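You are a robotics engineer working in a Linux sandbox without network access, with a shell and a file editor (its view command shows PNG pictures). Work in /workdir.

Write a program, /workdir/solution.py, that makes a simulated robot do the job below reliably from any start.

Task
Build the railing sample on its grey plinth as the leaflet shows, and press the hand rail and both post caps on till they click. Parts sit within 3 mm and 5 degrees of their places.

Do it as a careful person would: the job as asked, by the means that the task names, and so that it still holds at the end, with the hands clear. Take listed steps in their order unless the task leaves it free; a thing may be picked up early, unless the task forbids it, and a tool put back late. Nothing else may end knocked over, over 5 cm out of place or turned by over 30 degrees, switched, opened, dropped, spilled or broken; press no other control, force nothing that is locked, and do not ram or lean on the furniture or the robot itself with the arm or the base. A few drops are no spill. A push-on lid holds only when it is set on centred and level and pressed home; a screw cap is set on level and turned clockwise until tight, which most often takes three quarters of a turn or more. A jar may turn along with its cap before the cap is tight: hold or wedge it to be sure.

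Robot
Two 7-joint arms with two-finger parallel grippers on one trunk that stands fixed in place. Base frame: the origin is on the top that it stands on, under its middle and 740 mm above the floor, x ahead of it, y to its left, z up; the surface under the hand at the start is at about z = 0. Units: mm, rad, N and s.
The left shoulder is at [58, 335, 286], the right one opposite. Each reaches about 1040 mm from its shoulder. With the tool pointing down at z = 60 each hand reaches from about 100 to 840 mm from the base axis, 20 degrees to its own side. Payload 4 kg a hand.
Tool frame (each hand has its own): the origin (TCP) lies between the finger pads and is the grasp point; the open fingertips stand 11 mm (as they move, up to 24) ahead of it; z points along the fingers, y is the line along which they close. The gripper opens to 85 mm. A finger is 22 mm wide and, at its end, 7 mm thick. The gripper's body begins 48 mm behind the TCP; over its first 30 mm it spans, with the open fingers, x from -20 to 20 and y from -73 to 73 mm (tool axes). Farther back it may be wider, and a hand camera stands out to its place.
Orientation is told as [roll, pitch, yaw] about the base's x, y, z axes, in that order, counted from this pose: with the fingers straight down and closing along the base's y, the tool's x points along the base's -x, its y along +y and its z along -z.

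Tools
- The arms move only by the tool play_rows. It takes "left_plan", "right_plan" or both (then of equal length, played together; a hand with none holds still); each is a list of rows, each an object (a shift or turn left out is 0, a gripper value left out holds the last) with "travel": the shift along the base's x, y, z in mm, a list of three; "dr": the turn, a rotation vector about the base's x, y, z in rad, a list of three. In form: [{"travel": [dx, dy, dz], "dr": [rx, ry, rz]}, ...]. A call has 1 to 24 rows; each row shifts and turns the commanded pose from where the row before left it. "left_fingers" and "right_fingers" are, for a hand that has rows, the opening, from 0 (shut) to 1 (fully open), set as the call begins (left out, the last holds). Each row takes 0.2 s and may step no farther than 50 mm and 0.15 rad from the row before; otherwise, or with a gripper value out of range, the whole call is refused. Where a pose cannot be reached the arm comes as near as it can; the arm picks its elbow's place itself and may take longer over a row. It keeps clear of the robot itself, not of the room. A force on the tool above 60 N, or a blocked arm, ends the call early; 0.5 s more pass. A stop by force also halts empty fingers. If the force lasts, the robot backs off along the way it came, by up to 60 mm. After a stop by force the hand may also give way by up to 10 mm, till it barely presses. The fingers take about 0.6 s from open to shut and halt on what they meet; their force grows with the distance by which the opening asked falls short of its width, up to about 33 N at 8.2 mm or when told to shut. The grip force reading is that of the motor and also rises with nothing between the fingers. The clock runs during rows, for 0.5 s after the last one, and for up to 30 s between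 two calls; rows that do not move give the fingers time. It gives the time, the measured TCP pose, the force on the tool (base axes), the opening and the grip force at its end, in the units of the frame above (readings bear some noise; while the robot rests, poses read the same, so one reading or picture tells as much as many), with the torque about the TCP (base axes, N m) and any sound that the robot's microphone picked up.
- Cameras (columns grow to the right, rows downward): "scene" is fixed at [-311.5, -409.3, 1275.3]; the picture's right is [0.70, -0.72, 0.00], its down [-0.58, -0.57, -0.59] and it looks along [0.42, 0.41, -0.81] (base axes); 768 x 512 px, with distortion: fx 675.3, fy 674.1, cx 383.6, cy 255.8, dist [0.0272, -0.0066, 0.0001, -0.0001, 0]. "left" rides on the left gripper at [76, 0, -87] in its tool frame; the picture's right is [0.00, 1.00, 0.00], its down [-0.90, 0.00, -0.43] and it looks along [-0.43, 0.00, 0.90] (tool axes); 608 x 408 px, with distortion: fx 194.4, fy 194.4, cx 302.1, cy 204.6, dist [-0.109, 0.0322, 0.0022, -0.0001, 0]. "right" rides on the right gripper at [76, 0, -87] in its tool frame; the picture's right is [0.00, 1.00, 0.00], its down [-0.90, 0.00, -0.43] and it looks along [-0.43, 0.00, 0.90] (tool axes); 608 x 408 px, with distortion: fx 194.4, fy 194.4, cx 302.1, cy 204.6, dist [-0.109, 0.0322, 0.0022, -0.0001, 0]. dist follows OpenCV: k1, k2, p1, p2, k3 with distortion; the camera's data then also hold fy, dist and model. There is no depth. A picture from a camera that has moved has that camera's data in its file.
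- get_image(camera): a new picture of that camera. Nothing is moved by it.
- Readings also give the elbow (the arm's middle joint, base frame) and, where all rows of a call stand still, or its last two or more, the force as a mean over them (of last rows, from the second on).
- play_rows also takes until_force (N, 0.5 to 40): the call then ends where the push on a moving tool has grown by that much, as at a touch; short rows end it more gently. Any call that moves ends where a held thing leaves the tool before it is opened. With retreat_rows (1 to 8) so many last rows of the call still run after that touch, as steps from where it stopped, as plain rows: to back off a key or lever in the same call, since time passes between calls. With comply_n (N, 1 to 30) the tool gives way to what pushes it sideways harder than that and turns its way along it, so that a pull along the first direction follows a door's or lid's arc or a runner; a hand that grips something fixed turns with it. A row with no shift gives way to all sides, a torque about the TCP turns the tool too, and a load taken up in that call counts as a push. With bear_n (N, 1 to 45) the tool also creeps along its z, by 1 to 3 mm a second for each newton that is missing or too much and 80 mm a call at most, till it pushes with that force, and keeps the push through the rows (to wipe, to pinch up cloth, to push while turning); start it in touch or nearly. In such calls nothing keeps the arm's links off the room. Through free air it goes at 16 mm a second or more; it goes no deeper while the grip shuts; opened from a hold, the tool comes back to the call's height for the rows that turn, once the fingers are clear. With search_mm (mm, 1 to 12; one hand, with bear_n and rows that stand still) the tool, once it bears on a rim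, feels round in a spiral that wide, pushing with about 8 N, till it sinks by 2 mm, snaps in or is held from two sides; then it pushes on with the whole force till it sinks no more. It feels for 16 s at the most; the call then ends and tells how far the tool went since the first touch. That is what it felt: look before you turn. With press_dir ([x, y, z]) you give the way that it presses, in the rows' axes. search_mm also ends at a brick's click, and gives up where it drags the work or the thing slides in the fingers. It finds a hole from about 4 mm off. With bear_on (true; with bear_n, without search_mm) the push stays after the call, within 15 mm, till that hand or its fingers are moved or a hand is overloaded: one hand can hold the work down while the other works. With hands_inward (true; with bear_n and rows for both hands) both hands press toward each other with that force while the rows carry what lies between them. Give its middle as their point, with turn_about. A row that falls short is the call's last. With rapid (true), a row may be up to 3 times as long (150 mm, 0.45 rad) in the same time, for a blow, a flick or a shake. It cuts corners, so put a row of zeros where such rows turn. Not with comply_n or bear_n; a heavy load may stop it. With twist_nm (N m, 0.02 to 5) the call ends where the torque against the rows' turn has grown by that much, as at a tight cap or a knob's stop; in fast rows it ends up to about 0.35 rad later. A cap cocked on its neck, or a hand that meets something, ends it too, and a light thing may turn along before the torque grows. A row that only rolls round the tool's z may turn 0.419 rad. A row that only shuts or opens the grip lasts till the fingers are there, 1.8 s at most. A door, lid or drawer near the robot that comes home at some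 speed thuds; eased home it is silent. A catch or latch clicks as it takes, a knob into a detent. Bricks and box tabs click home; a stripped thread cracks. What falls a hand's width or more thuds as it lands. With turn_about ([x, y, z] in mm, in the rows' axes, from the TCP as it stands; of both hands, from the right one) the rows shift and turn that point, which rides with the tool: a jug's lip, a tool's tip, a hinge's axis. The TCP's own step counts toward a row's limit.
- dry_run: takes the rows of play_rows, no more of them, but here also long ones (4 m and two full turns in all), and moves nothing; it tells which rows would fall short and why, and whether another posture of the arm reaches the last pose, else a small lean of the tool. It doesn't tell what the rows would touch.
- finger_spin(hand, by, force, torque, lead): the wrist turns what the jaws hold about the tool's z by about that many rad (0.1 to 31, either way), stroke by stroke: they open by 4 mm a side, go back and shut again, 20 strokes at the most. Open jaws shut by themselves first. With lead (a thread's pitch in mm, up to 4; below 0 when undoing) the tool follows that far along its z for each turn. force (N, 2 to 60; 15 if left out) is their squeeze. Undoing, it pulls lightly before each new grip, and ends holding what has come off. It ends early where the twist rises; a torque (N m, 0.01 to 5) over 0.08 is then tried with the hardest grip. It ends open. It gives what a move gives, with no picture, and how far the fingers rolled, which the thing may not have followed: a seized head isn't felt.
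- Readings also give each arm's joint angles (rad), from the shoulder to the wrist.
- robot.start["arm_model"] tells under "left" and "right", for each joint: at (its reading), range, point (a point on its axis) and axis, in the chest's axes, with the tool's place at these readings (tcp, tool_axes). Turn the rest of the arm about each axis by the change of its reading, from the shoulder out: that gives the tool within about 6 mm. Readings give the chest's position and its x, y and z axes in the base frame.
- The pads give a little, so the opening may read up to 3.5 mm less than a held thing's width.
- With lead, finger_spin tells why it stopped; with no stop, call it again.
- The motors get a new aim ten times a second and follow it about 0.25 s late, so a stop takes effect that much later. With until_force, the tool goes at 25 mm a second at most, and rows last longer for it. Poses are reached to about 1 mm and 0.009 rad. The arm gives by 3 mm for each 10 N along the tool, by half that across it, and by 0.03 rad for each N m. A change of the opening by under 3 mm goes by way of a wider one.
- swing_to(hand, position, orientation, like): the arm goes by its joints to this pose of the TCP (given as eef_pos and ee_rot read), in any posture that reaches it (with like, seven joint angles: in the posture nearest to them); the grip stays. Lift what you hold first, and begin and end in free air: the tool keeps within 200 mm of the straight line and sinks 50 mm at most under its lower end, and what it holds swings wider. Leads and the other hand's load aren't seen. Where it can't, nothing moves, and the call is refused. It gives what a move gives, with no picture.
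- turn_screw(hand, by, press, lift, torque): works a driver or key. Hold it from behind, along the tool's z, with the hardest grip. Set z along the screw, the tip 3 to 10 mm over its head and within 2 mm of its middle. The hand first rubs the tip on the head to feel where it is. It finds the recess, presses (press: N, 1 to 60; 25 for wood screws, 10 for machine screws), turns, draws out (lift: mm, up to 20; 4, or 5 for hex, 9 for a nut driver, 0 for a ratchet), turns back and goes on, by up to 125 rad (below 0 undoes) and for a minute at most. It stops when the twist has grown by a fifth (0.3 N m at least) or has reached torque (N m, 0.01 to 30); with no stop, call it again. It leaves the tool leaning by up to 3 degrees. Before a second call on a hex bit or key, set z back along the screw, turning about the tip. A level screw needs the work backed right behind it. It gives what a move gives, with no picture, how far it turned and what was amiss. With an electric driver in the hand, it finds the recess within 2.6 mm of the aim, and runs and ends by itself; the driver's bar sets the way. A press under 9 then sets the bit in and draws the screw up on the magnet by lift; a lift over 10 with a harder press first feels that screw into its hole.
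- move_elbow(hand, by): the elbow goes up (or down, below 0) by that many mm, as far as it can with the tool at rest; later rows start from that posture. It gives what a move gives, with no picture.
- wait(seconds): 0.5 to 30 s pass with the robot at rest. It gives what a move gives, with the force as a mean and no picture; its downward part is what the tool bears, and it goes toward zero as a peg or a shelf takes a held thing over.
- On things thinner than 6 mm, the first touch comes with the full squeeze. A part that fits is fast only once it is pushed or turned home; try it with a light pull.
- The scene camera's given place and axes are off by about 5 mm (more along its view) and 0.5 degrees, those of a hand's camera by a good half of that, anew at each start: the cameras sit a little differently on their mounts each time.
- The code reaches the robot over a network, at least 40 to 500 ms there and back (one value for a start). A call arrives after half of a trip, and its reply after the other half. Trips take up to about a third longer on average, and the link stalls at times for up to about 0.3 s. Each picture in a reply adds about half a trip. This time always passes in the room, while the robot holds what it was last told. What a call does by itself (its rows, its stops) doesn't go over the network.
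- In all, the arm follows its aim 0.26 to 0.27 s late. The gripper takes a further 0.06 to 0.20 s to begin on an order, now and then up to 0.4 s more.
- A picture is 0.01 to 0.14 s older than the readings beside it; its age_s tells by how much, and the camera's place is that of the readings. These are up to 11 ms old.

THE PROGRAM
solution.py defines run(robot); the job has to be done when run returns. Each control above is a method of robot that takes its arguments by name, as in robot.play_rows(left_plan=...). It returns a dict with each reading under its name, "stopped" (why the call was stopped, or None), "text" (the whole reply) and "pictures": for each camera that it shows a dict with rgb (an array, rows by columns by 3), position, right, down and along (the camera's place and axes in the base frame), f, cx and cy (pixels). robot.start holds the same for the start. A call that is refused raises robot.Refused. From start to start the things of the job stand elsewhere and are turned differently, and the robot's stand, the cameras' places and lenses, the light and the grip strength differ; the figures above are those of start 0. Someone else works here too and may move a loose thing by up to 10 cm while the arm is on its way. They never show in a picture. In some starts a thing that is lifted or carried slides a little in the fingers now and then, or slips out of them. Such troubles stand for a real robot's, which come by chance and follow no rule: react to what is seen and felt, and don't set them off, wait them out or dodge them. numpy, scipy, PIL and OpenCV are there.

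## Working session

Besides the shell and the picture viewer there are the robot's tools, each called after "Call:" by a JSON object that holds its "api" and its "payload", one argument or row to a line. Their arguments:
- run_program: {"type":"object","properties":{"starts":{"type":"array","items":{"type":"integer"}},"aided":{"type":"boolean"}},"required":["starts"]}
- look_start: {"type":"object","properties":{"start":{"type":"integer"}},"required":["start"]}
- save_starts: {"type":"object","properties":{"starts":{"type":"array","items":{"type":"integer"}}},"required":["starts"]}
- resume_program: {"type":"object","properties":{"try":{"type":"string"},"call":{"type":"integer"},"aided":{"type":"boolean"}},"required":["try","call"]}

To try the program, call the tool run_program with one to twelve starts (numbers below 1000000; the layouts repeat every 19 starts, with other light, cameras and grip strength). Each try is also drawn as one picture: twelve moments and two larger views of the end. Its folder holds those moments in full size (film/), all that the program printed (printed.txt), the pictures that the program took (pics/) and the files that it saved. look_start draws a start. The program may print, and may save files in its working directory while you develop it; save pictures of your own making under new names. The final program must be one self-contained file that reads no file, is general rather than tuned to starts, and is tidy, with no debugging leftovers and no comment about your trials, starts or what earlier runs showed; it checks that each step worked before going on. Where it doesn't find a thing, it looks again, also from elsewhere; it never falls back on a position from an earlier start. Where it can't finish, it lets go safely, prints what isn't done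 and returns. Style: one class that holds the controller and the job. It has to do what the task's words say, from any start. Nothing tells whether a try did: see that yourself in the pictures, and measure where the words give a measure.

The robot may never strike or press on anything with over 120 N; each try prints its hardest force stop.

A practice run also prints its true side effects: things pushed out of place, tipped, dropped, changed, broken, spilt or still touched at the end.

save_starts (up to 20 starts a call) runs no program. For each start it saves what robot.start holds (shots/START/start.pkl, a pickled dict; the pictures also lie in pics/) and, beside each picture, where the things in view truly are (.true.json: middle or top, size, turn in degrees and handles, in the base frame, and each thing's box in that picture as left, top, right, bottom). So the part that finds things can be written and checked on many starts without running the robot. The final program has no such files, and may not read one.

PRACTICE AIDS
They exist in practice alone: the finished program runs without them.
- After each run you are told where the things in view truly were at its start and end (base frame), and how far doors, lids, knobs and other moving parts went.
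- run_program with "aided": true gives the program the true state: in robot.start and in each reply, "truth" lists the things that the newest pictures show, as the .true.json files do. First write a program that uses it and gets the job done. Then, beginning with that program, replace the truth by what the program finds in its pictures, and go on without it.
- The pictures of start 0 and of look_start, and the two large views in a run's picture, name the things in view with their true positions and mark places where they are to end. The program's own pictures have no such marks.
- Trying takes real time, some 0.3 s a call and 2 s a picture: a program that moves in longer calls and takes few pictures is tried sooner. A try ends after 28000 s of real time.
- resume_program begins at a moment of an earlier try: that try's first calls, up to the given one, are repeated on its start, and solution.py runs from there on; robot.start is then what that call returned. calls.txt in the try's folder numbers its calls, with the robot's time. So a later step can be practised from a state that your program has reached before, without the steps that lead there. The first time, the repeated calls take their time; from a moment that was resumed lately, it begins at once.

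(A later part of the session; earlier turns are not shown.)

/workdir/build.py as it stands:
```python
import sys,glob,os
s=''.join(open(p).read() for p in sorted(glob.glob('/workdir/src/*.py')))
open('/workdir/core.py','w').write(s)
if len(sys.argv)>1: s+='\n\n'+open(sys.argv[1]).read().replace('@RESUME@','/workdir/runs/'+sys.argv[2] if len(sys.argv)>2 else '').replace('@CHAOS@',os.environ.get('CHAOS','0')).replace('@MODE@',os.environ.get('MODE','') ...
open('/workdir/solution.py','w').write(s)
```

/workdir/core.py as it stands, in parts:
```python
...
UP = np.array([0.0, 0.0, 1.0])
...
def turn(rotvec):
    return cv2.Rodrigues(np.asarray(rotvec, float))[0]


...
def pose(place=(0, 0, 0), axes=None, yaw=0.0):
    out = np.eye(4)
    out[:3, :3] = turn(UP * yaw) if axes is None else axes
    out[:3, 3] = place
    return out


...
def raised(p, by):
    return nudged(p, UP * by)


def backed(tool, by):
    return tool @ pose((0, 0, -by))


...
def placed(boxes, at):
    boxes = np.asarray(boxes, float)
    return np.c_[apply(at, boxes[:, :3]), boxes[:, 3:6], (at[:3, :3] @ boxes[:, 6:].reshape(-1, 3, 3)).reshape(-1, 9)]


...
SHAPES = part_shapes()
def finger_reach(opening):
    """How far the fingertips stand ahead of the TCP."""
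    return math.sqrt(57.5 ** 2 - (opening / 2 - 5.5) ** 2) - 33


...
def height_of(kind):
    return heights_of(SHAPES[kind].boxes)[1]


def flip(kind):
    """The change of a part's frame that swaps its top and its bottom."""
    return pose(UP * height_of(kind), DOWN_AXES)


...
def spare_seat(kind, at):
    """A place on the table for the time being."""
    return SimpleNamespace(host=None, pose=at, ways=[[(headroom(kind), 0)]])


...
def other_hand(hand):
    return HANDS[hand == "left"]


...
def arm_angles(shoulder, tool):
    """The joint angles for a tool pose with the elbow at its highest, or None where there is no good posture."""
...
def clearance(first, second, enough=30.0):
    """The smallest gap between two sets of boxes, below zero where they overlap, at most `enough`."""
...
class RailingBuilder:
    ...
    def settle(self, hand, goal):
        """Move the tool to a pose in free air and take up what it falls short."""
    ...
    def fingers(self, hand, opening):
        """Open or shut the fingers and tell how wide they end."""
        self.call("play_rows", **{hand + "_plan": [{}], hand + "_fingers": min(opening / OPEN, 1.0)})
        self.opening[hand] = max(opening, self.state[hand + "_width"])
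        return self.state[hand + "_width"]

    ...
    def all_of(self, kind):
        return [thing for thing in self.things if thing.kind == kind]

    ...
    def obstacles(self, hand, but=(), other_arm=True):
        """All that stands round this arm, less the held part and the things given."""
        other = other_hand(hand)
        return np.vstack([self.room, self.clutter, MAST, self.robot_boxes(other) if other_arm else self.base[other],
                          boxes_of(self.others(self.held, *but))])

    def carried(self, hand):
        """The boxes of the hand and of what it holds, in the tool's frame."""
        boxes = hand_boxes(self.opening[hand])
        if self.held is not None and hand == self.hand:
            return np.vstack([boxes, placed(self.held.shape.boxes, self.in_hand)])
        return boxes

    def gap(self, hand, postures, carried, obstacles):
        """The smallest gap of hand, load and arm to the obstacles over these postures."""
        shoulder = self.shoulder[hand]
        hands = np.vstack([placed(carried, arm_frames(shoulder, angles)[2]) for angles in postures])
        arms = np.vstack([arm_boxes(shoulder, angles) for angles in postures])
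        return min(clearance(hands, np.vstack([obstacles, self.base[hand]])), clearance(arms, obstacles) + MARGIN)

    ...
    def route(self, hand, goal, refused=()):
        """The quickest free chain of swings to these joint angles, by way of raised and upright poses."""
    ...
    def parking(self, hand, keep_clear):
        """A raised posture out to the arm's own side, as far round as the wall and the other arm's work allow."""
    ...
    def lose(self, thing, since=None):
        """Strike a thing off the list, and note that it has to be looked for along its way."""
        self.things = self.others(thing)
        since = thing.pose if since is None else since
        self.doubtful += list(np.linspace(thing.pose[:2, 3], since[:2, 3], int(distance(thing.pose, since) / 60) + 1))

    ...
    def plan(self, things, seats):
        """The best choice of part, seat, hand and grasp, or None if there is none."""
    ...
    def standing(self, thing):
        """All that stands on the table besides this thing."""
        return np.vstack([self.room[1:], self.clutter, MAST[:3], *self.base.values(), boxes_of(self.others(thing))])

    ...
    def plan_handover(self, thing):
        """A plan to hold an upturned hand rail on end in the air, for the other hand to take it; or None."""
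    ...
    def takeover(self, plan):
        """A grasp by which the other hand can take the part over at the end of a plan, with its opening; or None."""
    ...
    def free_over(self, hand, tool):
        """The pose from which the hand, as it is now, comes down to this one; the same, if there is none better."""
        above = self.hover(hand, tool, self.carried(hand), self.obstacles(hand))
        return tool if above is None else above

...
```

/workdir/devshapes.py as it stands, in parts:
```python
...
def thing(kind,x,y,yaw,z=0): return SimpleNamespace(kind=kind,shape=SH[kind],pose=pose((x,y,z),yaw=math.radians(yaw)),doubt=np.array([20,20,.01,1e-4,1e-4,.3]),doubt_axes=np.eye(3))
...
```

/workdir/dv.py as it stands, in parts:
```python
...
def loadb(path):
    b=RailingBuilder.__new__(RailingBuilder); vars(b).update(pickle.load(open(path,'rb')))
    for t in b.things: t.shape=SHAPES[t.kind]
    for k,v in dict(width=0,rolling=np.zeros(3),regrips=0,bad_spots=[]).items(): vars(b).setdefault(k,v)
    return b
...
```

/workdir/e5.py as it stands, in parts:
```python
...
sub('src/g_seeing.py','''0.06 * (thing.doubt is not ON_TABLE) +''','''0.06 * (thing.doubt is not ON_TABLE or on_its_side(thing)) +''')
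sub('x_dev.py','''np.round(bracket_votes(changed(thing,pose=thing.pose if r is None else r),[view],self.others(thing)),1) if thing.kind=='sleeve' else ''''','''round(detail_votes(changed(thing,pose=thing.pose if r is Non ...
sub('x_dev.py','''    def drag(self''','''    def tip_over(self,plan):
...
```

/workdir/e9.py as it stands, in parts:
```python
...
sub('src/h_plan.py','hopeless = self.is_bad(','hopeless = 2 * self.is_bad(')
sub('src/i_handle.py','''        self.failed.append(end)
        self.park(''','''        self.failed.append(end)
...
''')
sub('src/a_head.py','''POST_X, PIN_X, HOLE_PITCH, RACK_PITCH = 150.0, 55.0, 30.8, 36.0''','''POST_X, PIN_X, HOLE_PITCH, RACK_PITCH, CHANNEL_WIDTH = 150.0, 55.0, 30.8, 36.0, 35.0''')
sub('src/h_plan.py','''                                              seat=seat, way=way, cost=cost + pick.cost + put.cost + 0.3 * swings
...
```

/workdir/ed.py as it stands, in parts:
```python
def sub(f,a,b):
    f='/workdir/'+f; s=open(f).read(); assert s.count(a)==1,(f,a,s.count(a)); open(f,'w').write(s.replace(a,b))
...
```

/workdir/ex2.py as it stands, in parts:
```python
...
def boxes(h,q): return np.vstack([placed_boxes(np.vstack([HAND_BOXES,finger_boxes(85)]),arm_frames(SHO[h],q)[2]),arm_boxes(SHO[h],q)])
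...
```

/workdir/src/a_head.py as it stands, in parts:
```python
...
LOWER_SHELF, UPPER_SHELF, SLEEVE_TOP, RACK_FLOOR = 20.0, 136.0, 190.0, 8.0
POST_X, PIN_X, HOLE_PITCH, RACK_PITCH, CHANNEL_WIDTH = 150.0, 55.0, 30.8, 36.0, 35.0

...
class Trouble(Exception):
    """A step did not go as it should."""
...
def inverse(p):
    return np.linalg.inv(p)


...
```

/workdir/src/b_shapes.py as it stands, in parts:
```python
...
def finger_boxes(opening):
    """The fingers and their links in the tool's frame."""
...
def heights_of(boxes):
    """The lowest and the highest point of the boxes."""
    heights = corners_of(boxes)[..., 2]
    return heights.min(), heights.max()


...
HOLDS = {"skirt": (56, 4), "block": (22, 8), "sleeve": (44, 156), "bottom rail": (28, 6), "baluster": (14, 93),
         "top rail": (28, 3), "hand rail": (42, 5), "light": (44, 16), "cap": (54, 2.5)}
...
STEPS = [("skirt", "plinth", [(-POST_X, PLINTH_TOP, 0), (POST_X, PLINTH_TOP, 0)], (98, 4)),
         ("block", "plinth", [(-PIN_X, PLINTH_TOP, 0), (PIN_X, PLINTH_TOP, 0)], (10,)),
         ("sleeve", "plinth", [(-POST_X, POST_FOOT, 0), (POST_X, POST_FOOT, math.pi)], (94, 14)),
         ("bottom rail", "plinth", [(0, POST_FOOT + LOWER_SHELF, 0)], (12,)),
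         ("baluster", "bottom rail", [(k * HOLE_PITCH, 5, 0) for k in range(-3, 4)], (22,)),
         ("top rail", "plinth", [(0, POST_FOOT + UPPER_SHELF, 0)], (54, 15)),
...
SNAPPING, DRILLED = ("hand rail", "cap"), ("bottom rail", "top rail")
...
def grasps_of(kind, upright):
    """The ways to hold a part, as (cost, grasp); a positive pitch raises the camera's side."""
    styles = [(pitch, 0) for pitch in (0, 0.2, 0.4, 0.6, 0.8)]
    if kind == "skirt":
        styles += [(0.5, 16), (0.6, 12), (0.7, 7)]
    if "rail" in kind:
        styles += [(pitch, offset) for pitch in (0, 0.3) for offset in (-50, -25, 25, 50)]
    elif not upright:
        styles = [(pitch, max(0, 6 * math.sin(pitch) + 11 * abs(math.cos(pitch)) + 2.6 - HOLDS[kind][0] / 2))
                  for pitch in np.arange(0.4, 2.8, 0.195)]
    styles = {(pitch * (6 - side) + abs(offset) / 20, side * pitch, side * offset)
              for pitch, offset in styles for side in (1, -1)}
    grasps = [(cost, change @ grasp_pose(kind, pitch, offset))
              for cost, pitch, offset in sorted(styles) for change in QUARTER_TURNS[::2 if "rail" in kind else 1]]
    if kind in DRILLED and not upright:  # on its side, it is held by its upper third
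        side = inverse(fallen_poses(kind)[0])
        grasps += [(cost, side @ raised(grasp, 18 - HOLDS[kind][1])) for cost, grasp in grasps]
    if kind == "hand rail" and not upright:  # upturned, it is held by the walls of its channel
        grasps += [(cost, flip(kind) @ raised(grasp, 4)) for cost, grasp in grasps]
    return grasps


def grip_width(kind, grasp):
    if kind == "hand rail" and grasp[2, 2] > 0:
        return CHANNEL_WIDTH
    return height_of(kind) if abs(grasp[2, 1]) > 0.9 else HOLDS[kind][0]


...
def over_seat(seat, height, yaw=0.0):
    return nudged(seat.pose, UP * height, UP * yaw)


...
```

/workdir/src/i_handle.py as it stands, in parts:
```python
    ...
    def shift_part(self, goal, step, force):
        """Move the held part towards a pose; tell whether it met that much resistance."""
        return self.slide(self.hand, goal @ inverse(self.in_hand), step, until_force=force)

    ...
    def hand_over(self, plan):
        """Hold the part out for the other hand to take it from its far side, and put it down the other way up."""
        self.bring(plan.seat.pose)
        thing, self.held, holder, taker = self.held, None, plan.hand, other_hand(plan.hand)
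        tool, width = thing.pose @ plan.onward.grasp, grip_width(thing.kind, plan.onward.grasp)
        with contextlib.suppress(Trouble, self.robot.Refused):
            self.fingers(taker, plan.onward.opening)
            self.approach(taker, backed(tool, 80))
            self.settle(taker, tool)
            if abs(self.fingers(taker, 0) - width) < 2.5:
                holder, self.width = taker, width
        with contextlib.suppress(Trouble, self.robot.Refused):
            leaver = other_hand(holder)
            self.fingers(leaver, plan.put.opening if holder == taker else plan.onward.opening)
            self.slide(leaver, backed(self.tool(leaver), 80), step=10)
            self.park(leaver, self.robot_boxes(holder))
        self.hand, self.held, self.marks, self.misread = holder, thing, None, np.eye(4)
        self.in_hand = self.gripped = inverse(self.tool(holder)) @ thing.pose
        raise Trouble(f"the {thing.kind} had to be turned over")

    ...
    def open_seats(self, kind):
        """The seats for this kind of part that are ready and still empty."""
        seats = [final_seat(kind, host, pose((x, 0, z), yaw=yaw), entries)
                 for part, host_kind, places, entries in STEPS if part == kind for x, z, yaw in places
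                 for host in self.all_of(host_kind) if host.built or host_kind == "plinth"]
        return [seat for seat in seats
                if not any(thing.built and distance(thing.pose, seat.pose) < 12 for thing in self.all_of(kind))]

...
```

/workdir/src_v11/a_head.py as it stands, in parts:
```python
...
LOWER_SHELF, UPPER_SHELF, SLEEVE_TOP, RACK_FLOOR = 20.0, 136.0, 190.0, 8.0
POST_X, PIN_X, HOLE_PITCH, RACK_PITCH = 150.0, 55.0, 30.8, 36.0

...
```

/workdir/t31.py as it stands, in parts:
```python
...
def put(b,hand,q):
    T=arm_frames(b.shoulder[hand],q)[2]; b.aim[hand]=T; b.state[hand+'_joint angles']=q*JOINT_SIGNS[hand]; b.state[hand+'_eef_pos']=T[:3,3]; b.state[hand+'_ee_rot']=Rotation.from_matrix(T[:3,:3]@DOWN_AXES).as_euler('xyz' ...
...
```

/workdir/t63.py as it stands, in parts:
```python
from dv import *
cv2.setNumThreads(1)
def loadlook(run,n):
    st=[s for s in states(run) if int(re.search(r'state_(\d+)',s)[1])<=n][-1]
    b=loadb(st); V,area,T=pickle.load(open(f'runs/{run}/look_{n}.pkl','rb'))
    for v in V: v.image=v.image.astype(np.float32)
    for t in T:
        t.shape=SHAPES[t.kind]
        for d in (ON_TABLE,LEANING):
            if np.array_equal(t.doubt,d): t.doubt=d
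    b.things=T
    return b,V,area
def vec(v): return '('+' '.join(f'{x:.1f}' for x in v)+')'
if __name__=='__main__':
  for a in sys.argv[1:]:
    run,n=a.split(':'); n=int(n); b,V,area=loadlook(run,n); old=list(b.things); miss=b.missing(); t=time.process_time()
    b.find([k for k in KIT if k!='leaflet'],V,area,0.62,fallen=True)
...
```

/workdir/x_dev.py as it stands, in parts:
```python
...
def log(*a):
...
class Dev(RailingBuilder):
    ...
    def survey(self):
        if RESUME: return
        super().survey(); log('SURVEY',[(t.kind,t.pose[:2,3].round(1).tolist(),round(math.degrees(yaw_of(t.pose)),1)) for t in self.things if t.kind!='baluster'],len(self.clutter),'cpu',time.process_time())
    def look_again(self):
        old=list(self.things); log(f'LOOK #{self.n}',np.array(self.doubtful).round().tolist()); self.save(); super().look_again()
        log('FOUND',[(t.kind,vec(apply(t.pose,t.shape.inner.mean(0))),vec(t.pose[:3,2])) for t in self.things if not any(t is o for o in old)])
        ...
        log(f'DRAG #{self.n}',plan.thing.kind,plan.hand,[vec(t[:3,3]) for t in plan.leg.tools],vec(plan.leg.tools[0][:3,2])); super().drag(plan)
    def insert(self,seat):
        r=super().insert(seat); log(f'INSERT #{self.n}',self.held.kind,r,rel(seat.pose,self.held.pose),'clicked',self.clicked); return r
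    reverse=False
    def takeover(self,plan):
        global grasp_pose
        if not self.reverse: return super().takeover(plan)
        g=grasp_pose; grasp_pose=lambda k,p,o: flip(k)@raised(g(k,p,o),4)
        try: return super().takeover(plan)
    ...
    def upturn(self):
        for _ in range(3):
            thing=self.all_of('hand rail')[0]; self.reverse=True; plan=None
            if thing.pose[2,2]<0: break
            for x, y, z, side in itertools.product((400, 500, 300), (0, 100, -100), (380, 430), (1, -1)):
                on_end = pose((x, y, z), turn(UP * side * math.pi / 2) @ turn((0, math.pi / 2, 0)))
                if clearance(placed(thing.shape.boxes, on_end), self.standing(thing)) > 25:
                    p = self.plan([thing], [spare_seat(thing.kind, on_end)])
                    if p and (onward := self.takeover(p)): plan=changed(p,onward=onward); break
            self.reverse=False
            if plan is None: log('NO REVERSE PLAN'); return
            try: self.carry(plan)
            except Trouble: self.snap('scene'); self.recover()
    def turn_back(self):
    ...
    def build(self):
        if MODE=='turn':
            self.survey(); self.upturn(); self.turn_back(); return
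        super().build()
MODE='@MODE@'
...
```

```bash
cd /workdir; for s in 116 120 125; do echo == $s; grep -E "PICK|DROP|TROUBLE|FOUND|LOOK|DRAG|HANDOVER|SETDOWN|LOCATE|PLAN|SLID|HOLD|REFUSED|Traceback" runs/033_start$s/log.txt | cut -c1-200; done
```

```text
== 116
PICK #25 hand rail left (376.8 463.3 -0.0) pitch 0.0 open 58 58 to (400.0 0.0 380.0) cost 2.3 cpu 22
LOCATE #30 hand rail (0.1 1.3 -0.0)(-0.0 0.0 0.1) -0.0
HANDOVER #37 left (400.0 0.0 380.0)
TROUBLE #48 the hand rail had to be turned over at (400.2 28.8 378.2)
SETDOWN #49 hand rail (390.0 460.0 0.0) (0.0 0.0 1.0)
SLID #53 hand rail still -1.00 True (0.0 -0.5 -2.6)(0.2 -0.0 0.0)
LOCATE #58 hand rail (0.2 1.2 -0.0)(-0.0 0.0 -0.0) -0.0
LOOK #59 [[390.0, 461.0]]
FOUND [('hand rail', '(390.6 461.4 12.3)', '(-0.0 0.0 1.0)')]
PICK #68 hand rail left (390.6 461.4 -0.0) pitch 0.0 open 58 58 to (400.0 0.0 380.0) cost 1.7 cpu 29
LOCATE #71 hand rail (0.2 0.3 -0.0)(0.0 -0.0 0.0) -0.0
HANDOVER #78 left (400.0 0.0 380.0)
  #80 REFUSED swing_to it found no way there; nothing moved [400.0000000000001, 28.504341132825687, 590.9174992605114]
TROUBLE #90 the hand rail had to be turned over at (399.7 28.7 380.9)
SETDOWN #91 hand rail (390.0 460.0 0.0) (0.0 0.0 1.0)
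  #93 REFUSED swing_to it found no way there; nothing moved [291.5009429857468, 393.20334427745485, 280.00000000000006]
SLID #96 hand rail still -1.00 True (-0.0 0.1 -2.8)(-0.0 0.1 -0.0)
LOCATE #101 hand rail (1.5 -0.3 -0.0)(-0.0 -0.0 -0.2) -0.0
LOOK #102 [[391.0, 460.0]]
FOUND [('hand rail', '(391.7 459.2 12.3)', '(-0.0 -0.0 1.0)')]
PICK #110 hand rail left (391.7 459.2 0.0) pitch 0.0 open 58 58 to (400.0 0.0 380.0) cost 2.7 cpu 37
LOCATE #113 hand rail (0.2 -0.2 -0.0)(-0.0 0.0 -0.0) -0.0
HANDOVER #120 left (400.0 0.0 380.0)
TROUBLE #131 the hand rail had to be turned over at (400.0 28.3 356.3)
SETDOWN #132 hand rail (390.0 460.0 0.0) (0.0 0.0 1.0)
  #135 REFUSED swing_to it found no way there; nothing moved [366.3760384727464, 460.1007295086745, 50.399717449820685]
SLID #138 hand rail still -1.00 True (0.1 -0.2 -3.1)(0.0 -0.0 -0.2)
LOCATE #143 hand rail (-0.2 0.3 -0.0)(0.0 0.0 -0.3) -0.0
LOOK #144 [[390.0, 460.0]]
FOUND [('hand rail', '(390.7 459.5 12.3)', '(-0.0 -0.0 1.0)')]
NO HANDOVER PLAN
== 120
PICK #25 hand rail left (364.8 888.8 -0.0) pitch 0.0 open 58 58 to (400.0 0.0 380.0) cost 1.8 cpu 20
LOCATE #30 hand rail (-0.4 -1.4 -0.0)(0.0 0.0 0.2) -0.0
HANDOVER #37 left (400.0 0.0 380.0)
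TROUBLE #48 the hand rail had to be turned over at (399.8 29.6 380.4)
SETDOWN #49 hand rail (330.0 -20.0 0.0) (0.0 0.0 1.0)
SLID #53 hand rail still -1.00 True (-0.0 0.1 -7.4)(-0.0 -0.1 0.1)
LOCATE #58 hand rail (0.5 -0.7 -0.0)(-0.0 -0.0 0.2) -0.0
LOOK #59 [[331.0, -21.0]]
FOUND [('hand rail', '(331.1 -19.0 12.3)', '(0.0 0.0 1.0)')]
PICK #67 hand rail left (331.1 -19.0 0.0) pitch 0.0 open 58 58 to (400.0 0.0 380.0) cost 1.7 cpu 25
LOCATE #70 hand rail (0.0 1.7 -0.0)(-0.0 -0.0 -0.0) -0.0
HANDOVER #75 left (400.0 0.0 380.0)
  #77 REFUSED swing_to it found no way there; nothing moved [399.99999999999994, 27.300522350232256, 380.2737554429525]
  #78 REFUSED swing_to it found no way there; nothing moved [399.9999999999999, 27.300522350232256, 510.2737554429525]
TROUBLE #88 the hand rail had to be turned over at (400.0 27.3 380.2)
SETDOWN #89 hand rail (330.0 -20.0 0.0) (0.0 0.0 1.0)
SLID #93 hand rail still -1.00 True (0.0 0.0 -3.5)(-0.0 0.0 -0.1)
LOCATE #98 hand rail (-0.2 0.6 -0.0)(0.0 -0.0 0.1) -0.0
LOOK #99 [[330.0, -19.0]]
FOUND [('hand rail', '(329.9 -18.1 12.3)', '(-0.0 0.0 1.0)')]
PICK #107 hand rail left (329.9 -18.1 0.0) pitch 0.0 open 58 58 to (400.0 0.0 380.0) cost 2.3 cpu 29
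LOCATE #110 hand rail (-0.2 -1.1 -0.0)(-0.0 -0.0 0.0) -0.0
HANDOVER #117 left (400.0 0.0 380.0)
TROUBLE #129 the hand rail had to be turned over at (400.0 27.8 403.1)
SETDOWN #130 hand rail (330.0 -20.0 0.0) (0.0 0.0 1.0)
SLID #134 hand rail still -1.00 True (-1.3 0.5 -2.8)(-0.2 0.2 -0.3)
LOCATE #139 hand rail (0.4 -0.4 -0.0)(-0.0 -0.0 -0.1) -0.0
LOOK #140 [[330.0, -20.0]]
FOUND [('hand rail', '(331.4 -19.5 12.3)', '(-0.0 0.0 1.0)')]
NO HANDOVER PLAN
== 125
PICK #25 hand rail left (365.4 458.8 -0.0) pitch 0.0 open 58 58 to (400.0 0.0 380.0) cost 2.5 cpu 22
LOCATE #30 hand rail (0.3 1.1 -0.0)(-0.0 0.0 0.0) -0.0
HANDOVER #35 left (400.0 0.0 380.0)
TROUBLE #46 the hand rail had to be turned over at (399.8 28.0 380.0)
SETDOWN #47 hand rail (570.0 40.0 0.0) (0.0 0.0 1.0)
SLID #51 hand rail still -1.00 True (-0.0 -0.2 -2.6)(0.0 -0.0 -0.0)
LOCATE #56 hand rail (0.4 -0.2 -0.0)(-0.0 0.0 0.1) -0.0
LOOK #57 [[570.0, 40.0]]
FOUND [('hand rail', '(569.5 40.1 12.3)', '(0.0 -0.0 1.0)')]
PICK #65 hand rail left (569.5 40.1 -0.0) pitch 0.0 open 58 58 to (400.0 0.0 380.0) cost 1.4 cpu 30
LOCATE #68 hand rail (-0.1 0.0 -0.0)(0.0 -0.0 0.0) -0.0
HANDOVER #74 left (400.0 0.0 380.0)
TROUBLE #84 the hand rail had to be turned over at (399.9 28.1 380.0)
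SETDOWN #85 hand rail (570.0 40.0 0.0) (0.0 0.0 1.0)
SLID #89 hand rail still -1.00 True (0.0 0.2 -2.8)(-0.0 0.0 -0.1)
LOCATE #94 hand rail (0.0 0.0 -0.0)(0.0 -0.0 -0.0) -0.0
LOOK #95 [[570.0, 40.0]]
FOUND [('hand rail', '(569.3 40.0 12.3)', '(0.0 -0.0 1.0)')]
PICK #103 hand rail left (569.3 40.0 -0.0) pitch 0.2 open 58 58 to (400.0 0.0 380.0) cost 1.9 cpu 37
LOCATE #106 hand rail (0.1 0.5 -0.0)(-0.0 0.0 0.1) -0.0
HANDOVER #113 left (400.0 0.0 380.0)
TROUBLE #122 the hand rail had to be turned over at (399.9 28.8 383.3)
SETDOWN #123 hand rail (570.0 40.0 0.0) (0.0 0.0 1.0)
SLID #127 hand rail still -1.00 True (1.4 -0.1 -3.2)(0.1 0.0 -0.1)
LOCATE #132 hand rail (-0.1 -0.4 -0.0)(-0.0 0.0 -0.2) -0.0
LOOK #133 [[570.0, 40.0]]
FOUND [('hand rail', '(568.8 39.6 12.3)', '(0.0 -0.0 1.0)')]
NO HANDOVER PLAN
```

View /workdir/runs/033_start116/film.png

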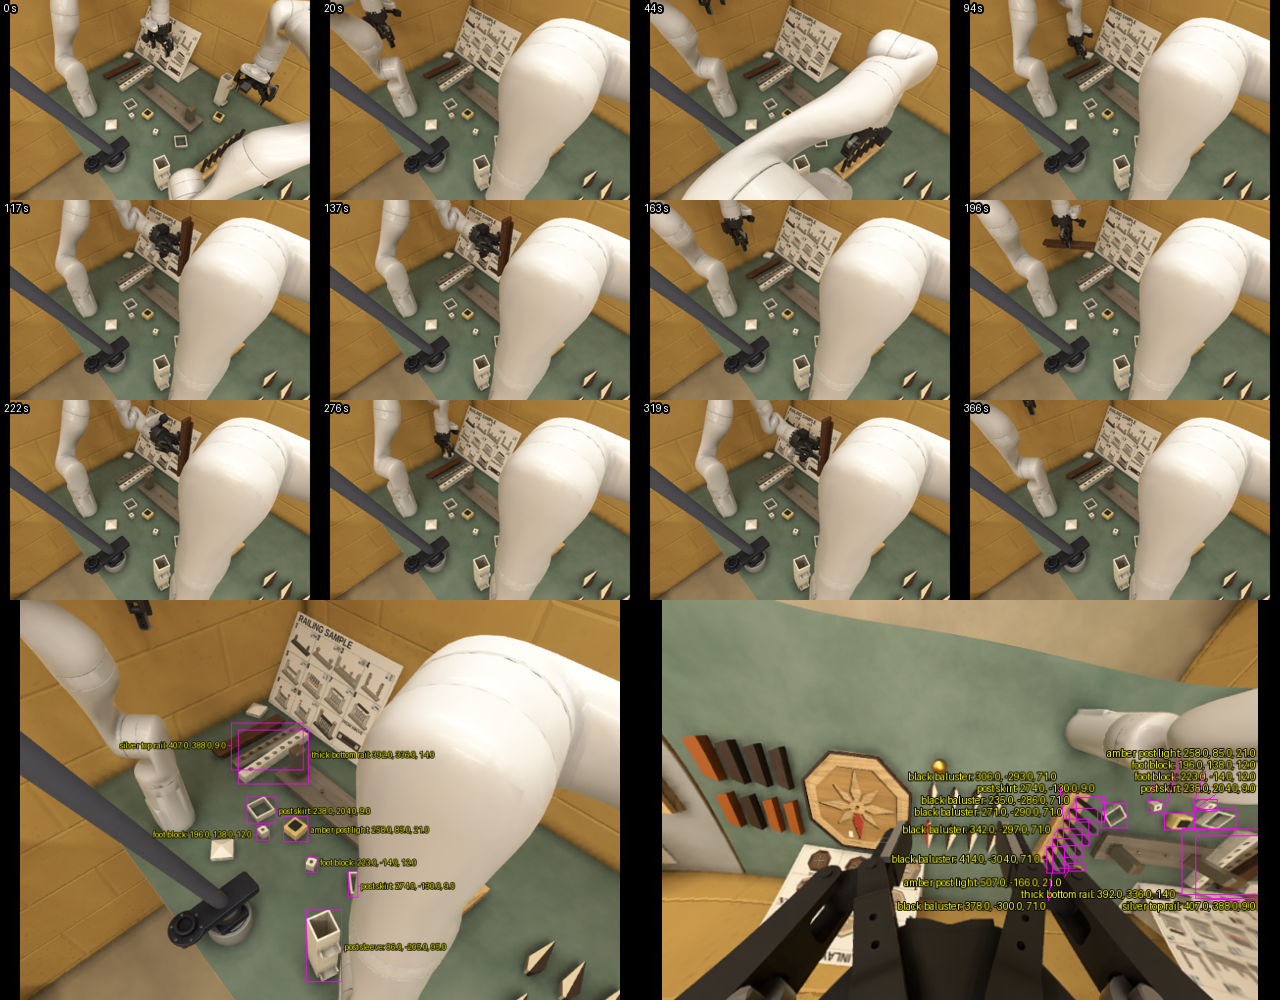

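```bash
cd /workdir; sed -n '/HANDOVER #37/,/SETDOWN #49/p' runs/033_start116/log.txt | cut -c1-200; cat > t74.py <<'E'
from t63 import *
from t31 import put
b=loadb('runs/033_start116/state_25.pkl'); thing=b.all_of('hand rail')[0]
real=thing.pose
for rev in (False,True):
    thing.pose=real@flip('hand rail') if not rev else real
    g=core.grasp_pose
    for x, y, z, side in itertools.product((400, 500, 300), (0, 100, -100), (380, 430), (1, -1)):
        on_end = pose((x, y, z), turn(UP * side * math.pi / 2) @ turn((0, math.pi / 2, 0)))
        if clearance(placed(thing.shape.boxes, on_end), b.standing(thing)) > 25:
            p = b.plan([thing], [spare_seat(thing.kind, on_end)])
            if not p: continue
            if rev: core.grasp_pose=lambda k,p,o: flip(k)@raised(g(k,p,o),4)
            o=b.takeover(p); core.grasp_pose=g
            if o: break
    print(rev,x,y,z,side,p.hand,vec(p.put.tools[-1][:3,3]),vec(p.put.tools[-1][:3,2]))
    tool=on_end@o.grasp; print(' taker',vec(tool[:3,3]),vec(tool[:3,2]),vec(tool[:3,0]))
    keep=dict(b.state); tk=other_hand(p.hand)
    put(b,tk,b.parking(tk,p.room)); put(b,p.hand,arm_angles(b.shoulder[p.hand],p.put.tools[-1])); b.opening[p.hand]=42; b.opening[tk]=o.opening; thing.pose=on_end
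    for back in (80,110,140):
        t=backed(tool,back); above=b.free_over(tk,t); q=arm_angles(b.shoulder[tk],above)
        print('  back',back,vec(above[:3,3]-t[:3,3]),q is not None and (round(b.gap(tk,[q],b.carried(tk),b.obstacles(tk)),1),len(b.route(tk,q))))
    b.state=keep
E
time python t74.py 2>&1 | tail -20
```

```text
HANDOVER #37 left (400.0 0.0 380.0)
SWINGCARRY hand rail
  #38 106s  l d=(0.0 0.0 15.0) > (378.7 465.1 58.4) F(0.3 -0.4 -1.3) w 41.7 
  #39 110s sw l  > (378.2 466.5 268.8) F(-0.9 -0.2 -0.9) w 41.7 
  #40 117s sw l  > (400.1 28.7 378.0) F(-0.7 -0.8 -0.8) w 41.7 
  #41 118s  r fingers=58 > (145.5 -638.6 399.9) F(-0.2 -0.2 0.3) w 58.6 
  #42 122s sw r  > (399.7 -66.6 494.8) F(0.5 0.3 -0.7) w 57.9 
  #43 126s  r uf=6 d=(0.0 55.7 -57.4) > (399.4 -11.2 436.9) F(0.2 -0.1 0.2) w 57.9 
  #44 127s  r uf=6 d=(0.7 -0.5 -0.2) > (399.8 -11.9 437.0) F(0.3 -0.3 -0.3) w 58.6 
  #45 129s  r fingers=0 > (400.2 -12.0 437.0) F(0.6 0.6 0.3) w 41.7 
  #46 130s  r fingers=58 > (400.2 -12.0 437.0) F(0.1 0.5 -0.7) w 58.1 
  #47 133s  r d=(-0.0 -56.0 57.8) > (400.9 -67.9 493.3) F(1.2 0.1 0.2) w 58.1 
  #48 137s sw r  > (144.9 -638.8 400.0) F(0.0 -0.2 -1.0) w 58.1 
TROUBLE #48 the hand rail had to be turned over at (400.2 28.8 378.2)
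SETDOWN #49 hand rail (390.0 460.0 0.0) (0.0 0.0 1.0)
<sys>:0: UserWarning: Gimbal lock detected. Setting third angle to zero since it is not possible to uniquely determine all angles.
False 400 0 380 -1 left (400.0 10.4 380.0) (0.0 -1.0 0.0)
 taker (400.0 -28.7 436.9) (-0.0 0.7 -0.7) (-0.0 -0.7 -0.7)
  back 80 (0.0 0.0 0.0) (30.0, 1)
  back 110 (0.0 0.0 0.0) (30.0, 1)
  back 140 (0.0 0.0 0.0) (30.0, 1)
True 400 0 380 1 left (400.0 27.6 380.0) (-0.0 -1.0 -0.0)
 taker (400.0 -11.5 436.9) (0.0 0.7 -0.7) (-0.0 -0.7 -0.7)
  back 80 (0.0 0.0 0.0) (30.0, 1)
  back 110 (0.0 0.0 0.0) (30.0, 1)
  back 140 (0.0 0.0 0.0) (30.0, 1)
real	0m1.294s
user	0m0.793s
sys	0m0.128s
```

```bash
cd /workdir; grep -n -A14 "def hand_rail" src/b_shapes.py; grep -n -B1 -A6 '"hand rail"' src/b_shapes.py | head -40; python - <<'E'
from core import *
np.set_printoptions(precision=1,suppress=True)
s=SHAPES['hand rail']; print(s.boxes[:,:6]); P=s.points[np.abs(s.points[:,0])>np.abs(s.points[:,0]).max()-0.5]; print(np.unique(P[:,1:].round(0),axis=0).tolist()); print(height_of('hand rail'),finger_reach(40),finger_reach(33))
E
grep -h "r fingers=0" runs/033_start1*/log.txt | cut -c1-120
```

```text
107-        "top rail": rail_shape(18),
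108:        "hand rail": make_shape(block(14, 21.2, 126, 21) + block(0, 14, 112, 17.5, rings=(0,)),
109-                                [slab(14, 21.2, 126, 21), slab(0, 14, 112, 17.5)], 6, 2),
110-        "light": make_shape(block(0, 12, 17.2, rings=(0,)) + block(12, 34, 21.8) + block(34, 41, 12.3),
111-                            [slab(0, 12, 17.2), slab(12, 34, 21.8), slab(34, 41, 12.3)], 4, 4),
112-        "cap": make_shape(loft([(0, 26.9, 26.9), (13.5, 26.9, 26.9), (25.5, 4.2, 4.2)]),
113-                          [slab(0, 13.5, 26.9), slab(13.5, 19.5, 15), slab(19.5, 25.5, 4.2)], 4, 4),
114-        "skirt": make_shape(block(0, 18, 27.9) + block(0, 18, 22.9, hole=True), tube_walls(18, 27.9, 22.9), 4, 4),
--
138-# How many there are of each, and its colour in a picture in which the table reads 100, 100, 100.
139:KIT = {"plinth": (1, (133, 112, 117)), "leaflet": (1, (195, 166, 176)), "hand rail": (1, (83, 52, 43)),
140-       "bottom rail": (1, (164, 140, 147)), "top rail": (1, (101, 88, 93)), "rack": (1, (140, 101, 77)),
141-       "sleeve": (2, (150, 126, 126)), "light": (2, (123, 100, 89)), "skirt": (2, (172, 150, 160)),
142-       "cap": (2, (228, 195, 206)), "block": (2, (196, 170, 182)), "baluster": (7, (45, 38, 38))}
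143-
144-
145-def new_thing(kind, at, doubt=ON_TABLE):
--
206-             "cap": [(0, quarter), (0, math.pi - 0.49), (0, math.pi)], "bottom rail": [(quarter, 0)],
207:             "top rail": [(quarter, 0)], "hand rail": [(math.pi, 0)]}
208-    return [resting(kind, turn((*tilt, 0))) for tilt in tilts.get(kind, [])]
209-
210-
211-def rests_of(thing):
212-    """All the ways in which a part can rest on a flat top, the one most like its present pose first."""
213-    return sorted([np.eye(4)] + fallen_poses(thing.kind),
--
243-HOLDS = {"skirt": (56, 4), "block": (22, 8), "sleeve": (44, 156), "bottom rail": (28, 6), "baluster": (14, 93),
244:         "top rail": (28, 3), "hand rail": (42, 5), "light": (44, 16), "cap": (54, 2.5)}
245-
246-# The leaflet's steps: the part, what it is set on, its seats there (x, z, yaw), and the heights over
247-# a seat at which it has to find its way into, onto or between something.
248-STEPS = [("skirt", "plinth", [(-POST_X, PLINTH_TOP, 0), (POST_X, PLINTH_TOP, 0)], (98, 4)),
249-         ("block", "plinth", [(-PIN_X, PLINTH_TOP, 0), (PIN_X, PLINTH_TOP, 0)], (10,)),
250-         ("sleeve", "plinth", [(-POST_X, POST_FOOT, 0), (POST_X, POST_FOOT, math.pi)], (94, 14)),
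--
253-         ("top rail", "plinth", [(0, POST_FOOT + UPPER_SHELF, 0)], (54, 15)),
254:         ("hand rail", "top rail", [(0, 8, 0)], (32, 10)),
255-         ("light", "sleeve", [(0, SLEEVE_TOP - 12, 0)], (12,)),
256-         ("cap", "light", [(0, 34, 0)], (7,))]
[[  0.    0.   17.6 126.   21.    3.6]
 [  0.    0.    7.  112.   17.5   7. ]]
[[-21.0, 18.0], [-17.0, 14.0], [-17.0, 21.0], [-11.0, 14.0], [-11.0, 21.0], [-6.0, 14.0], [-6.0, 21.0], [0.0, 14.0], [0.0, 21.0], [6.0, 14.0], [6.0, 21.0], [11.0, 14.0], [11.0, 21.0], [17.0, 14.0], [17.0, 21.0], [21.0, 18.0]]
21.200000000000003 22.641710972974224 23.438019100602745
  #45 129s  r fingers=0 > (400.2 -12.0 437.0) F(0.6 0.6 0.3) w 41.7 
  #87 214s  r fingers=0 > (399.4 -11.4 437.7) F(-0.8 0.5 -0.3) w 41.8 
  #128 311s  r fingers=0 > (400.8 -11.8 437.0) F(-1.1 1.0 0.0) w 41.9 
  #45 140s  r fingers=0 > (400.1 -10.9 437.6) F(-1.3 -0.4 -0.1) w 42.2 
  #85 224s  r fingers=0 > (399.9 -11.3 436.8) F(-0.1 -1.3 0.9) w 42.1 
  #126 303s  r fingers=0 > (400.7 -12.2 436.8) F(-1.5 -0.9 0.4) w 41.9 
  #43 132s  r fingers=0 > (399.6 -11.4 437.8) F(0.0 -0.3 -0.7) w 42.1 
  #81 223s  r fingers=0 > (400.3 -11.2 437.1) F(-1.4 0.3 -0.3) w 41.5 
  #119 306s  r fingers=0 > (399.6 -11.3 437.7) F(0.1 -0.3 0.5) w 42.0 
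```

```bash
cd /workdir; cat > e10.py <<'E'
from ed import *
sub('src/b_shapes.py','''    if kind == "hand rail" and not upright:  # upturned, it is held by the walls of its channel
        grasps += [(cost, flip(kind) @ raised(grasp, 4)) for cost, grasp in grasps]''','''    if kind == "hand rail" and not upright:  # upturned, it is held by its rim, just over the table
        grasps += [(cost, flip(kind) @ raised(grasp, -2.5)) for cost, grasp in grasps]''')
sub('src/b_shapes.py','''    if kind == "hand rail" and grasp[2, 2] > 0:
        return CHANNEL_WIDTH
''','')
sub('src/a_head.py','POST_X, PIN_X, HOLE_PITCH, RACK_PITCH, CHANNEL_WIDTH = 150.0, 55.0, 30.8, 36.0, 35.0','POST_X, PIN_X, HOLE_PITCH, RACK_PITCH = 150.0, 55.0, 30.8, 36.0')
sub('src/i_handle.py','''        tool, width = thing.pose @ plan.onward.grasp, grip_width(thing.kind, plan.onward.grasp)
''','''        tool = thing.pose @ plan.onward.grasp
''')
sub('src/i_handle.py','''            if abs(self.fingers(taker, 0) - width) < 2.5:
                holder, self.width = taker, width
''','''            if abs(self.fingers(taker, 0) - self.width) < 2.5:
                holder = taker
''')
sub('x_dev.py','flip(k)@raised(g(k,p,o),4)','flip(k)@raised(g(k,p,o),-2.5)')
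sub('x_dev.py','''            self.survey(); self.upturn(); self.turn_back(); return
        super().build()''','''            STEPS[:]=[s for s in STEPS if s[0] in ('sleeve','top rail','hand rail','light','cap')]
        super().build()''')
sub('x_dev.py','''len(self.clutter),'cpu',time.process_time())
''','''len(self.clutter),'cpu',time.process_time())
        if MODE=='turn': self.upturn()
''')
sub('x_dev.py','''        for _ in range(3):
            thing=self.all_of('hand rail')[0]; self.reverse=True''','''        for _ in range(1):
            thing=self.all_of('hand rail')[0]; self.reverse=True''')
sub('x_dev.py','''    def insert(self,seat):
''','''    def insert(self,seat):
        key=('seat',self.held.kind,len(self.open_seats(self.held.kind)))
        if MODE and self.held.kind in SNAPPING and key not in self.dropped:
            self.dropped+=(key,); t=self.held; h=seat.entries[-1]+RNG.uniform(1,14)
            self.settle(self.hand,over_seat(seat,seat.entries[0]+6)@inverse(self.in_hand)); self.shift_part(over_seat(seat,h),3,3)
            self.held=None; self.fingers(self.hand,HOLDS[t.kind][0]+6); self.lose(t); log('DROP',t.kind,round(h,1),vec(t.pose[:3,3])); raise Trouble('test drop')
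''')
E
python e10.py; grep -n "raised(grasp" src/*.py; python build.py; python - <<'E'
from t63 import *
from t31 import put
b=loadb('runs/032_start116/state_611.pkl'); t=b.all_of('hand rail')[0]; print(vec(t.pose[:3,3]),vec(t.pose[:3,2]))
p=b.plan_handover(t); print(p and (p.hand,vec(p.pick.tools[-1][:3,3]),vec(p.pick.tools[-1][:3,2]),p.pick.opening,heights_of(placed(finger_boxes(40),p.pick.tools[-1]))[0]))
E
MODE=turn python build.py x_dev.py; python -c "import solution"
```

```text
src/b_shapes.py:285:        grasps += [(cost, side @ raised(grasp, 18 - HOLDS[kind][1])) for cost, grasp in grasps]
src/b_shapes.py:287:        grasps += [(cost, flip(kind) @ raised(grasp, -2.5)) for cost, grasp in grasps]
Traceback (most recent call last):
  File "<stdin>", line 3, in <module>
IndexError: list index out of range
```

```bash
cd /workdir; python - <<'E' 2>&1 | grep -v Gimbal
from t63 import *
from t31 import put
for s in (603,611,612,664,681,682,742):
    try: b=loadb(f'runs/032_start116/state_{s}.pkl')
    except Exception: continue
    if not b.all_of('hand rail'): continue
    t=b.all_of('hand rail')[0]; print(s,vec(t.pose[:3,3]),vec(t.pose[:3,2]))
    p=b.plan_handover(t); print(p and (p.hand,vec(p.pick.tools[-1][:3,3]),vec(p.pick.tools[-1][:3,2]),p.pick.opening,heights_of(placed(finger_boxes(40),p.pick.tools[-1]))[0]))
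b=loadb('runs/033_start116/state_25.pkl'); t=b.all_of('hand rail')[0]; t.pose=t.pose@flip('hand rail')
p=b.plan_handover(t); print(p and (p.hand,vec(p.pick.tools[-1][:3,3]),vec(p.pick.tools[-1][:3,2]),p.pick.opening,heights_of(placed(finger_boxes(40),p.pick.tools[-1]))[0]))
E
```

```text
('left', '(376.8 463.3 25.1)', '(0.0 -0.0 -1.0)', 58, np.float64(2.4960237013158384))
```

Call:
{"api": "run_program", "payload": {
  "starts": [116,120,125]
}}

```text
start 116: the program ran to its end; ended at 457 s after 136 calls; force stops 0; side effects: none; picture: runs/034_start116/film.png
truly, at the start (base frame, mm): post skirt middle [238.0, 204.0, 9.0], turned -97.0 degrees; post sleeve middle [86.0, -205.0, 95.0], turned -108.0 degrees; foot block middle [223.0, -14.0, 12.0], turned 117.0 degrees; amber post light middle [507.0, -166.0, 21.0], turned -79.0 degrees; post skirt middle [274.0, -130.0, 9.0], turned 51.0 degrees; post sleeve middle [603.0, -109.0, 95.0], turned -96.0 degrees; foot block middle [196.0, 138.0, 12.0], turned -6.0 degrees; amber post light middle [258.0, 85.0, 21.0], turned 96.0 degrees; thick bottom rail middle [392.0, 336.0, 14.0], turned 4.0 degrees; silver top rail middle [407.0, 388.0, 9.0], turned 0.0 degrees; black baluster middle [235.0, -286.0, 71.0], turned -96.0 degrees; black baluster middle [271.0, -290.0, 71.0], turned -96.0 degrees; black baluster middle [306.0, -293.0, 71.0], turned -96.0 degrees; black baluster middle [342.0, -297.0, 71.0], turned -96.0 degrees; black baluster middle [378.0, -300.0, 71.0], turned -96.0 degrees; black baluster middle [414.0, -304.0, 71.0], turned -96.0 degrees
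truly, at the end (base frame, mm): post skirt middle [238.0, 204.0, 9.0], turned -97.0 degrees; post sleeve middle [86.0, -205.0, 95.0], turned -108.0 degrees; foot block middle [223.0, -14.0, 12.0], turned 117.0 degrees; amber post light middle [507.0, -166.0, 21.0], turned -79.0 degrees; post skirt middle [274.0, -130.0, 9.0], turned 51.0 degrees; post sleeve middle [603.0, -109.0, 95.0], turned -96.0 degrees; foot block middle [196.0, 138.0, 12.0], turned -6.0 degrees; amber post light middle [258.0, 85.0, 21.0], turned 96.0 degrees; thick bottom rail middle [392.0, 336.0, 14.0], turned 4.0 degrees; silver top rail middle [407.0, 388.0, 9.0], turned 0.0 degrees; black baluster middle [235.0, -286.0, 71.0], turned -96.0 degrees; black baluster middle [378.0, -300.0, 71.0], turned -96.0 degrees; black baluster middle [414.0, -304.0, 71.0], turned -96.0 degrees; black baluster middle [450.0, -307.0, 71.0], turned -96.0 degrees; post cap middle [487.0, 552.0, 13.0], turned -157.0 degrees; post cap middle [91.0, 167.0, 13.0], turned 143.0 degrees
Trying again: there is no room to put the hand rail down.
ERR list index out of range
built 0 cpu 112

start 120: the program ran to its end; ended at 855 s after 391 calls; force stops 0; side effects: none; picture: runs/034_start120/film.png
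truly, at the start (base frame, mm): post skirt middle [161.0, 331.0, 9.0], turned -115.0 degrees; post sleeve middle [541.0, 185.0, 95.0], turned 163.0 degrees; foot block middle [92.0, 476.0, 12.0], turned 57.0 degrees; amber post light middle [210.0, 225.0, 21.0], turned 56.0 degrees; post skirt middle [147.0, 107.0, 9.0], turned -137.0 degrees; post sleeve middle [522.0, 421.0, 95.0], turned -160.0 degrees; foot block middle [228.0, 136.0, 12.0], turned -92.0 degrees; amber post light middle [268.0, 397.0, 21.0], turned -155.0 degrees; thick bottom rail middle [335.0, 717.0, 14.0], turned 6.0 degrees; silver top rail middle [396.0, 792.0, 9.0], turned -1.0 degrees; black baluster middle [406.0, 100.0, 71.0], turned -100.0 degrees; black baluster middle [441.0, 93.0, 71.0], turned -100.0 degrees; black baluster middle [477.0, 87.0, 71.0], turned -100.0 degrees; black baluster middle [512.0, 80.0, 71.0], turned -100.0 degrees; black baluster middle [548.0, 74.0, 71.0], turned -100.0 degrees; black baluster middle [583.0, 68.0, 71.0], turned -100.0 degrees
truly, at the end (base frame, mm): post skirt middle [161.0, 331.0, 9.0], turned -115.0 degrees; post sleeve middle [387.0, 328.0, 127.0], turned 90.0 degrees; foot block middle [92.0, 476.0, 12.0], turned 57.0 degrees; amber post light middle [388.0, 320.0, 231.0], turned 90.0 degrees; post skirt middle [147.0, 107.0, 9.0], turned -137.0 degrees; post sleeve middle [387.0, 614.0, 127.0], turned -90.0 degrees; foot block middle [228.0, 136.0, 12.0], turned -92.0 degrees; amber post light middle [387.0, 621.0, 231.0], turned -90.0 degrees; thick bottom rail middle [335.0, 717.0, 14.0], turned 6.0 degrees; black baluster middle [406.0, 100.0, 71.0], turned -100.0 degrees; black baluster middle [441.0, 93.0, 71.0], turned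 -100.0 degrees; black baluster middle [477.0, 87.0, 71.0], turned -100.0 degrees; black baluster middle [512.0, 80.0, 71.0], turned -100.0 degrees; black baluster middle [548.0, 74.0, 71.0], turned -100.0 degrees; black baluster middle [583.0, 68.0, 71.0], turned -100.0 degrees; black baluster middle [619.0, 61.0, 71.0], turned -100.0 degrees
Trying again: the hand rail had to be turned over.
Trying again: test drop.
Trying again: test drop.
Trying again: test drop.
The railing is built.
built 8 cpu 109

start 125: the program ran to its end; ended at 1134 s after 520 calls; force stops 0; side effects: none; picture: runs/034_start125/film.png
truly, at the start (base frame, mm): post skirt middle [104.0, 137.0, 9.0], turned 140.0 degrees; post sleeve middle [226.0, 58.0, 95.0], turned 150.0 degrees; foot block middle [487.0, 243.0, 12.0], turned -173.0 degrees; amber post light middle [99.0, 27.0, 21.0], turned -70.0 degrees; post skirt middle [464.0, -418.0, 9.0], turned 99.0 degrees; post sleeve middle [492.0, -51.0, 95.0], turned 69.0 degrees; foot block middle [373.0, -161.0, 12.0], turned -90.0 degrees; amber post light middle [579.0, -124.0, 21.0], turned -23.0 degrees; thick bottom rail middle [352.0, 324.0, 14.0], turned 4.0 degrees; silver top rail middle [403.0, 389.0, 9.0], turned 1.0 degrees; black baluster middle [300.0, -280.0, 71.0], turned -96.0 degrees; black baluster middle [336.0, -284.0, 71.0], turned -96.0 degrees; black baluster middle [372.0, -287.0, 71.0], turned -96.0 degrees; black baluster middle [407.0, -291.0, 71.0], turned -96.0 degrees; black baluster middle [443.0, -294.0, 71.0], turned -96.0 degrees; black baluster middle [479.0, -298.0, 71.0], turned -96.0 degrees
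truly, at the end (base frame, mm): post skirt middle [104.0, 137.0, 9.0], turned 140.0 degrees; post sleeve middle [387.0, 213.0, 127.0], turned -90.0 degrees; foot block middle [487.0, 243.0, 12.0], turned -173.0 degrees; amber post light middle [387.0, 220.0, 231.0], turned 0.0 degrees; post skirt middle [464.0, -418.0, 9.0], turned 99.0 degrees; post sleeve middle [387.0, -73.0, 127.0], turned 90.0 degrees; foot block middle [373.0, -161.0, 12.0], turned -90.0 degrees; amber post light middle [386.0, -79.0, 231.0], turned 0.0 degrees; thick bottom rail middle [352.0, 324.0, 14.0], turned 4.0 degrees; black baluster middle [300.0, -280.0, 71.0], turned -96.0 degrees; black baluster middle [336.0, -284.0, 71.0], turned -96.0 degrees; black baluster middle [372.0, -287.0, 71.0], turned -96.0 degrees; black baluster middle [407.0, -291.0, 71.0], turned -96.0 degrees; black baluster middle [443.0, -294.0, 71.0], turned -96.0 degrees; black baluster middle [479.0, -298.0, 71.0], turned -96.0 degrees; black baluster middle [515.0, -302.0, 71.0], turned -96.0 degrees
Trying again: test drop.
Trying again: not to be found: hand rail.
Trying again: the hand rail has slid in the fingers.
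Trying again: the hand rail had to be turned over.
Trying again: test drop.
Trying again: the cap had to be drawn into the open.
Trying again: test drop.
The railing is built.
built 8 cpu 210
```

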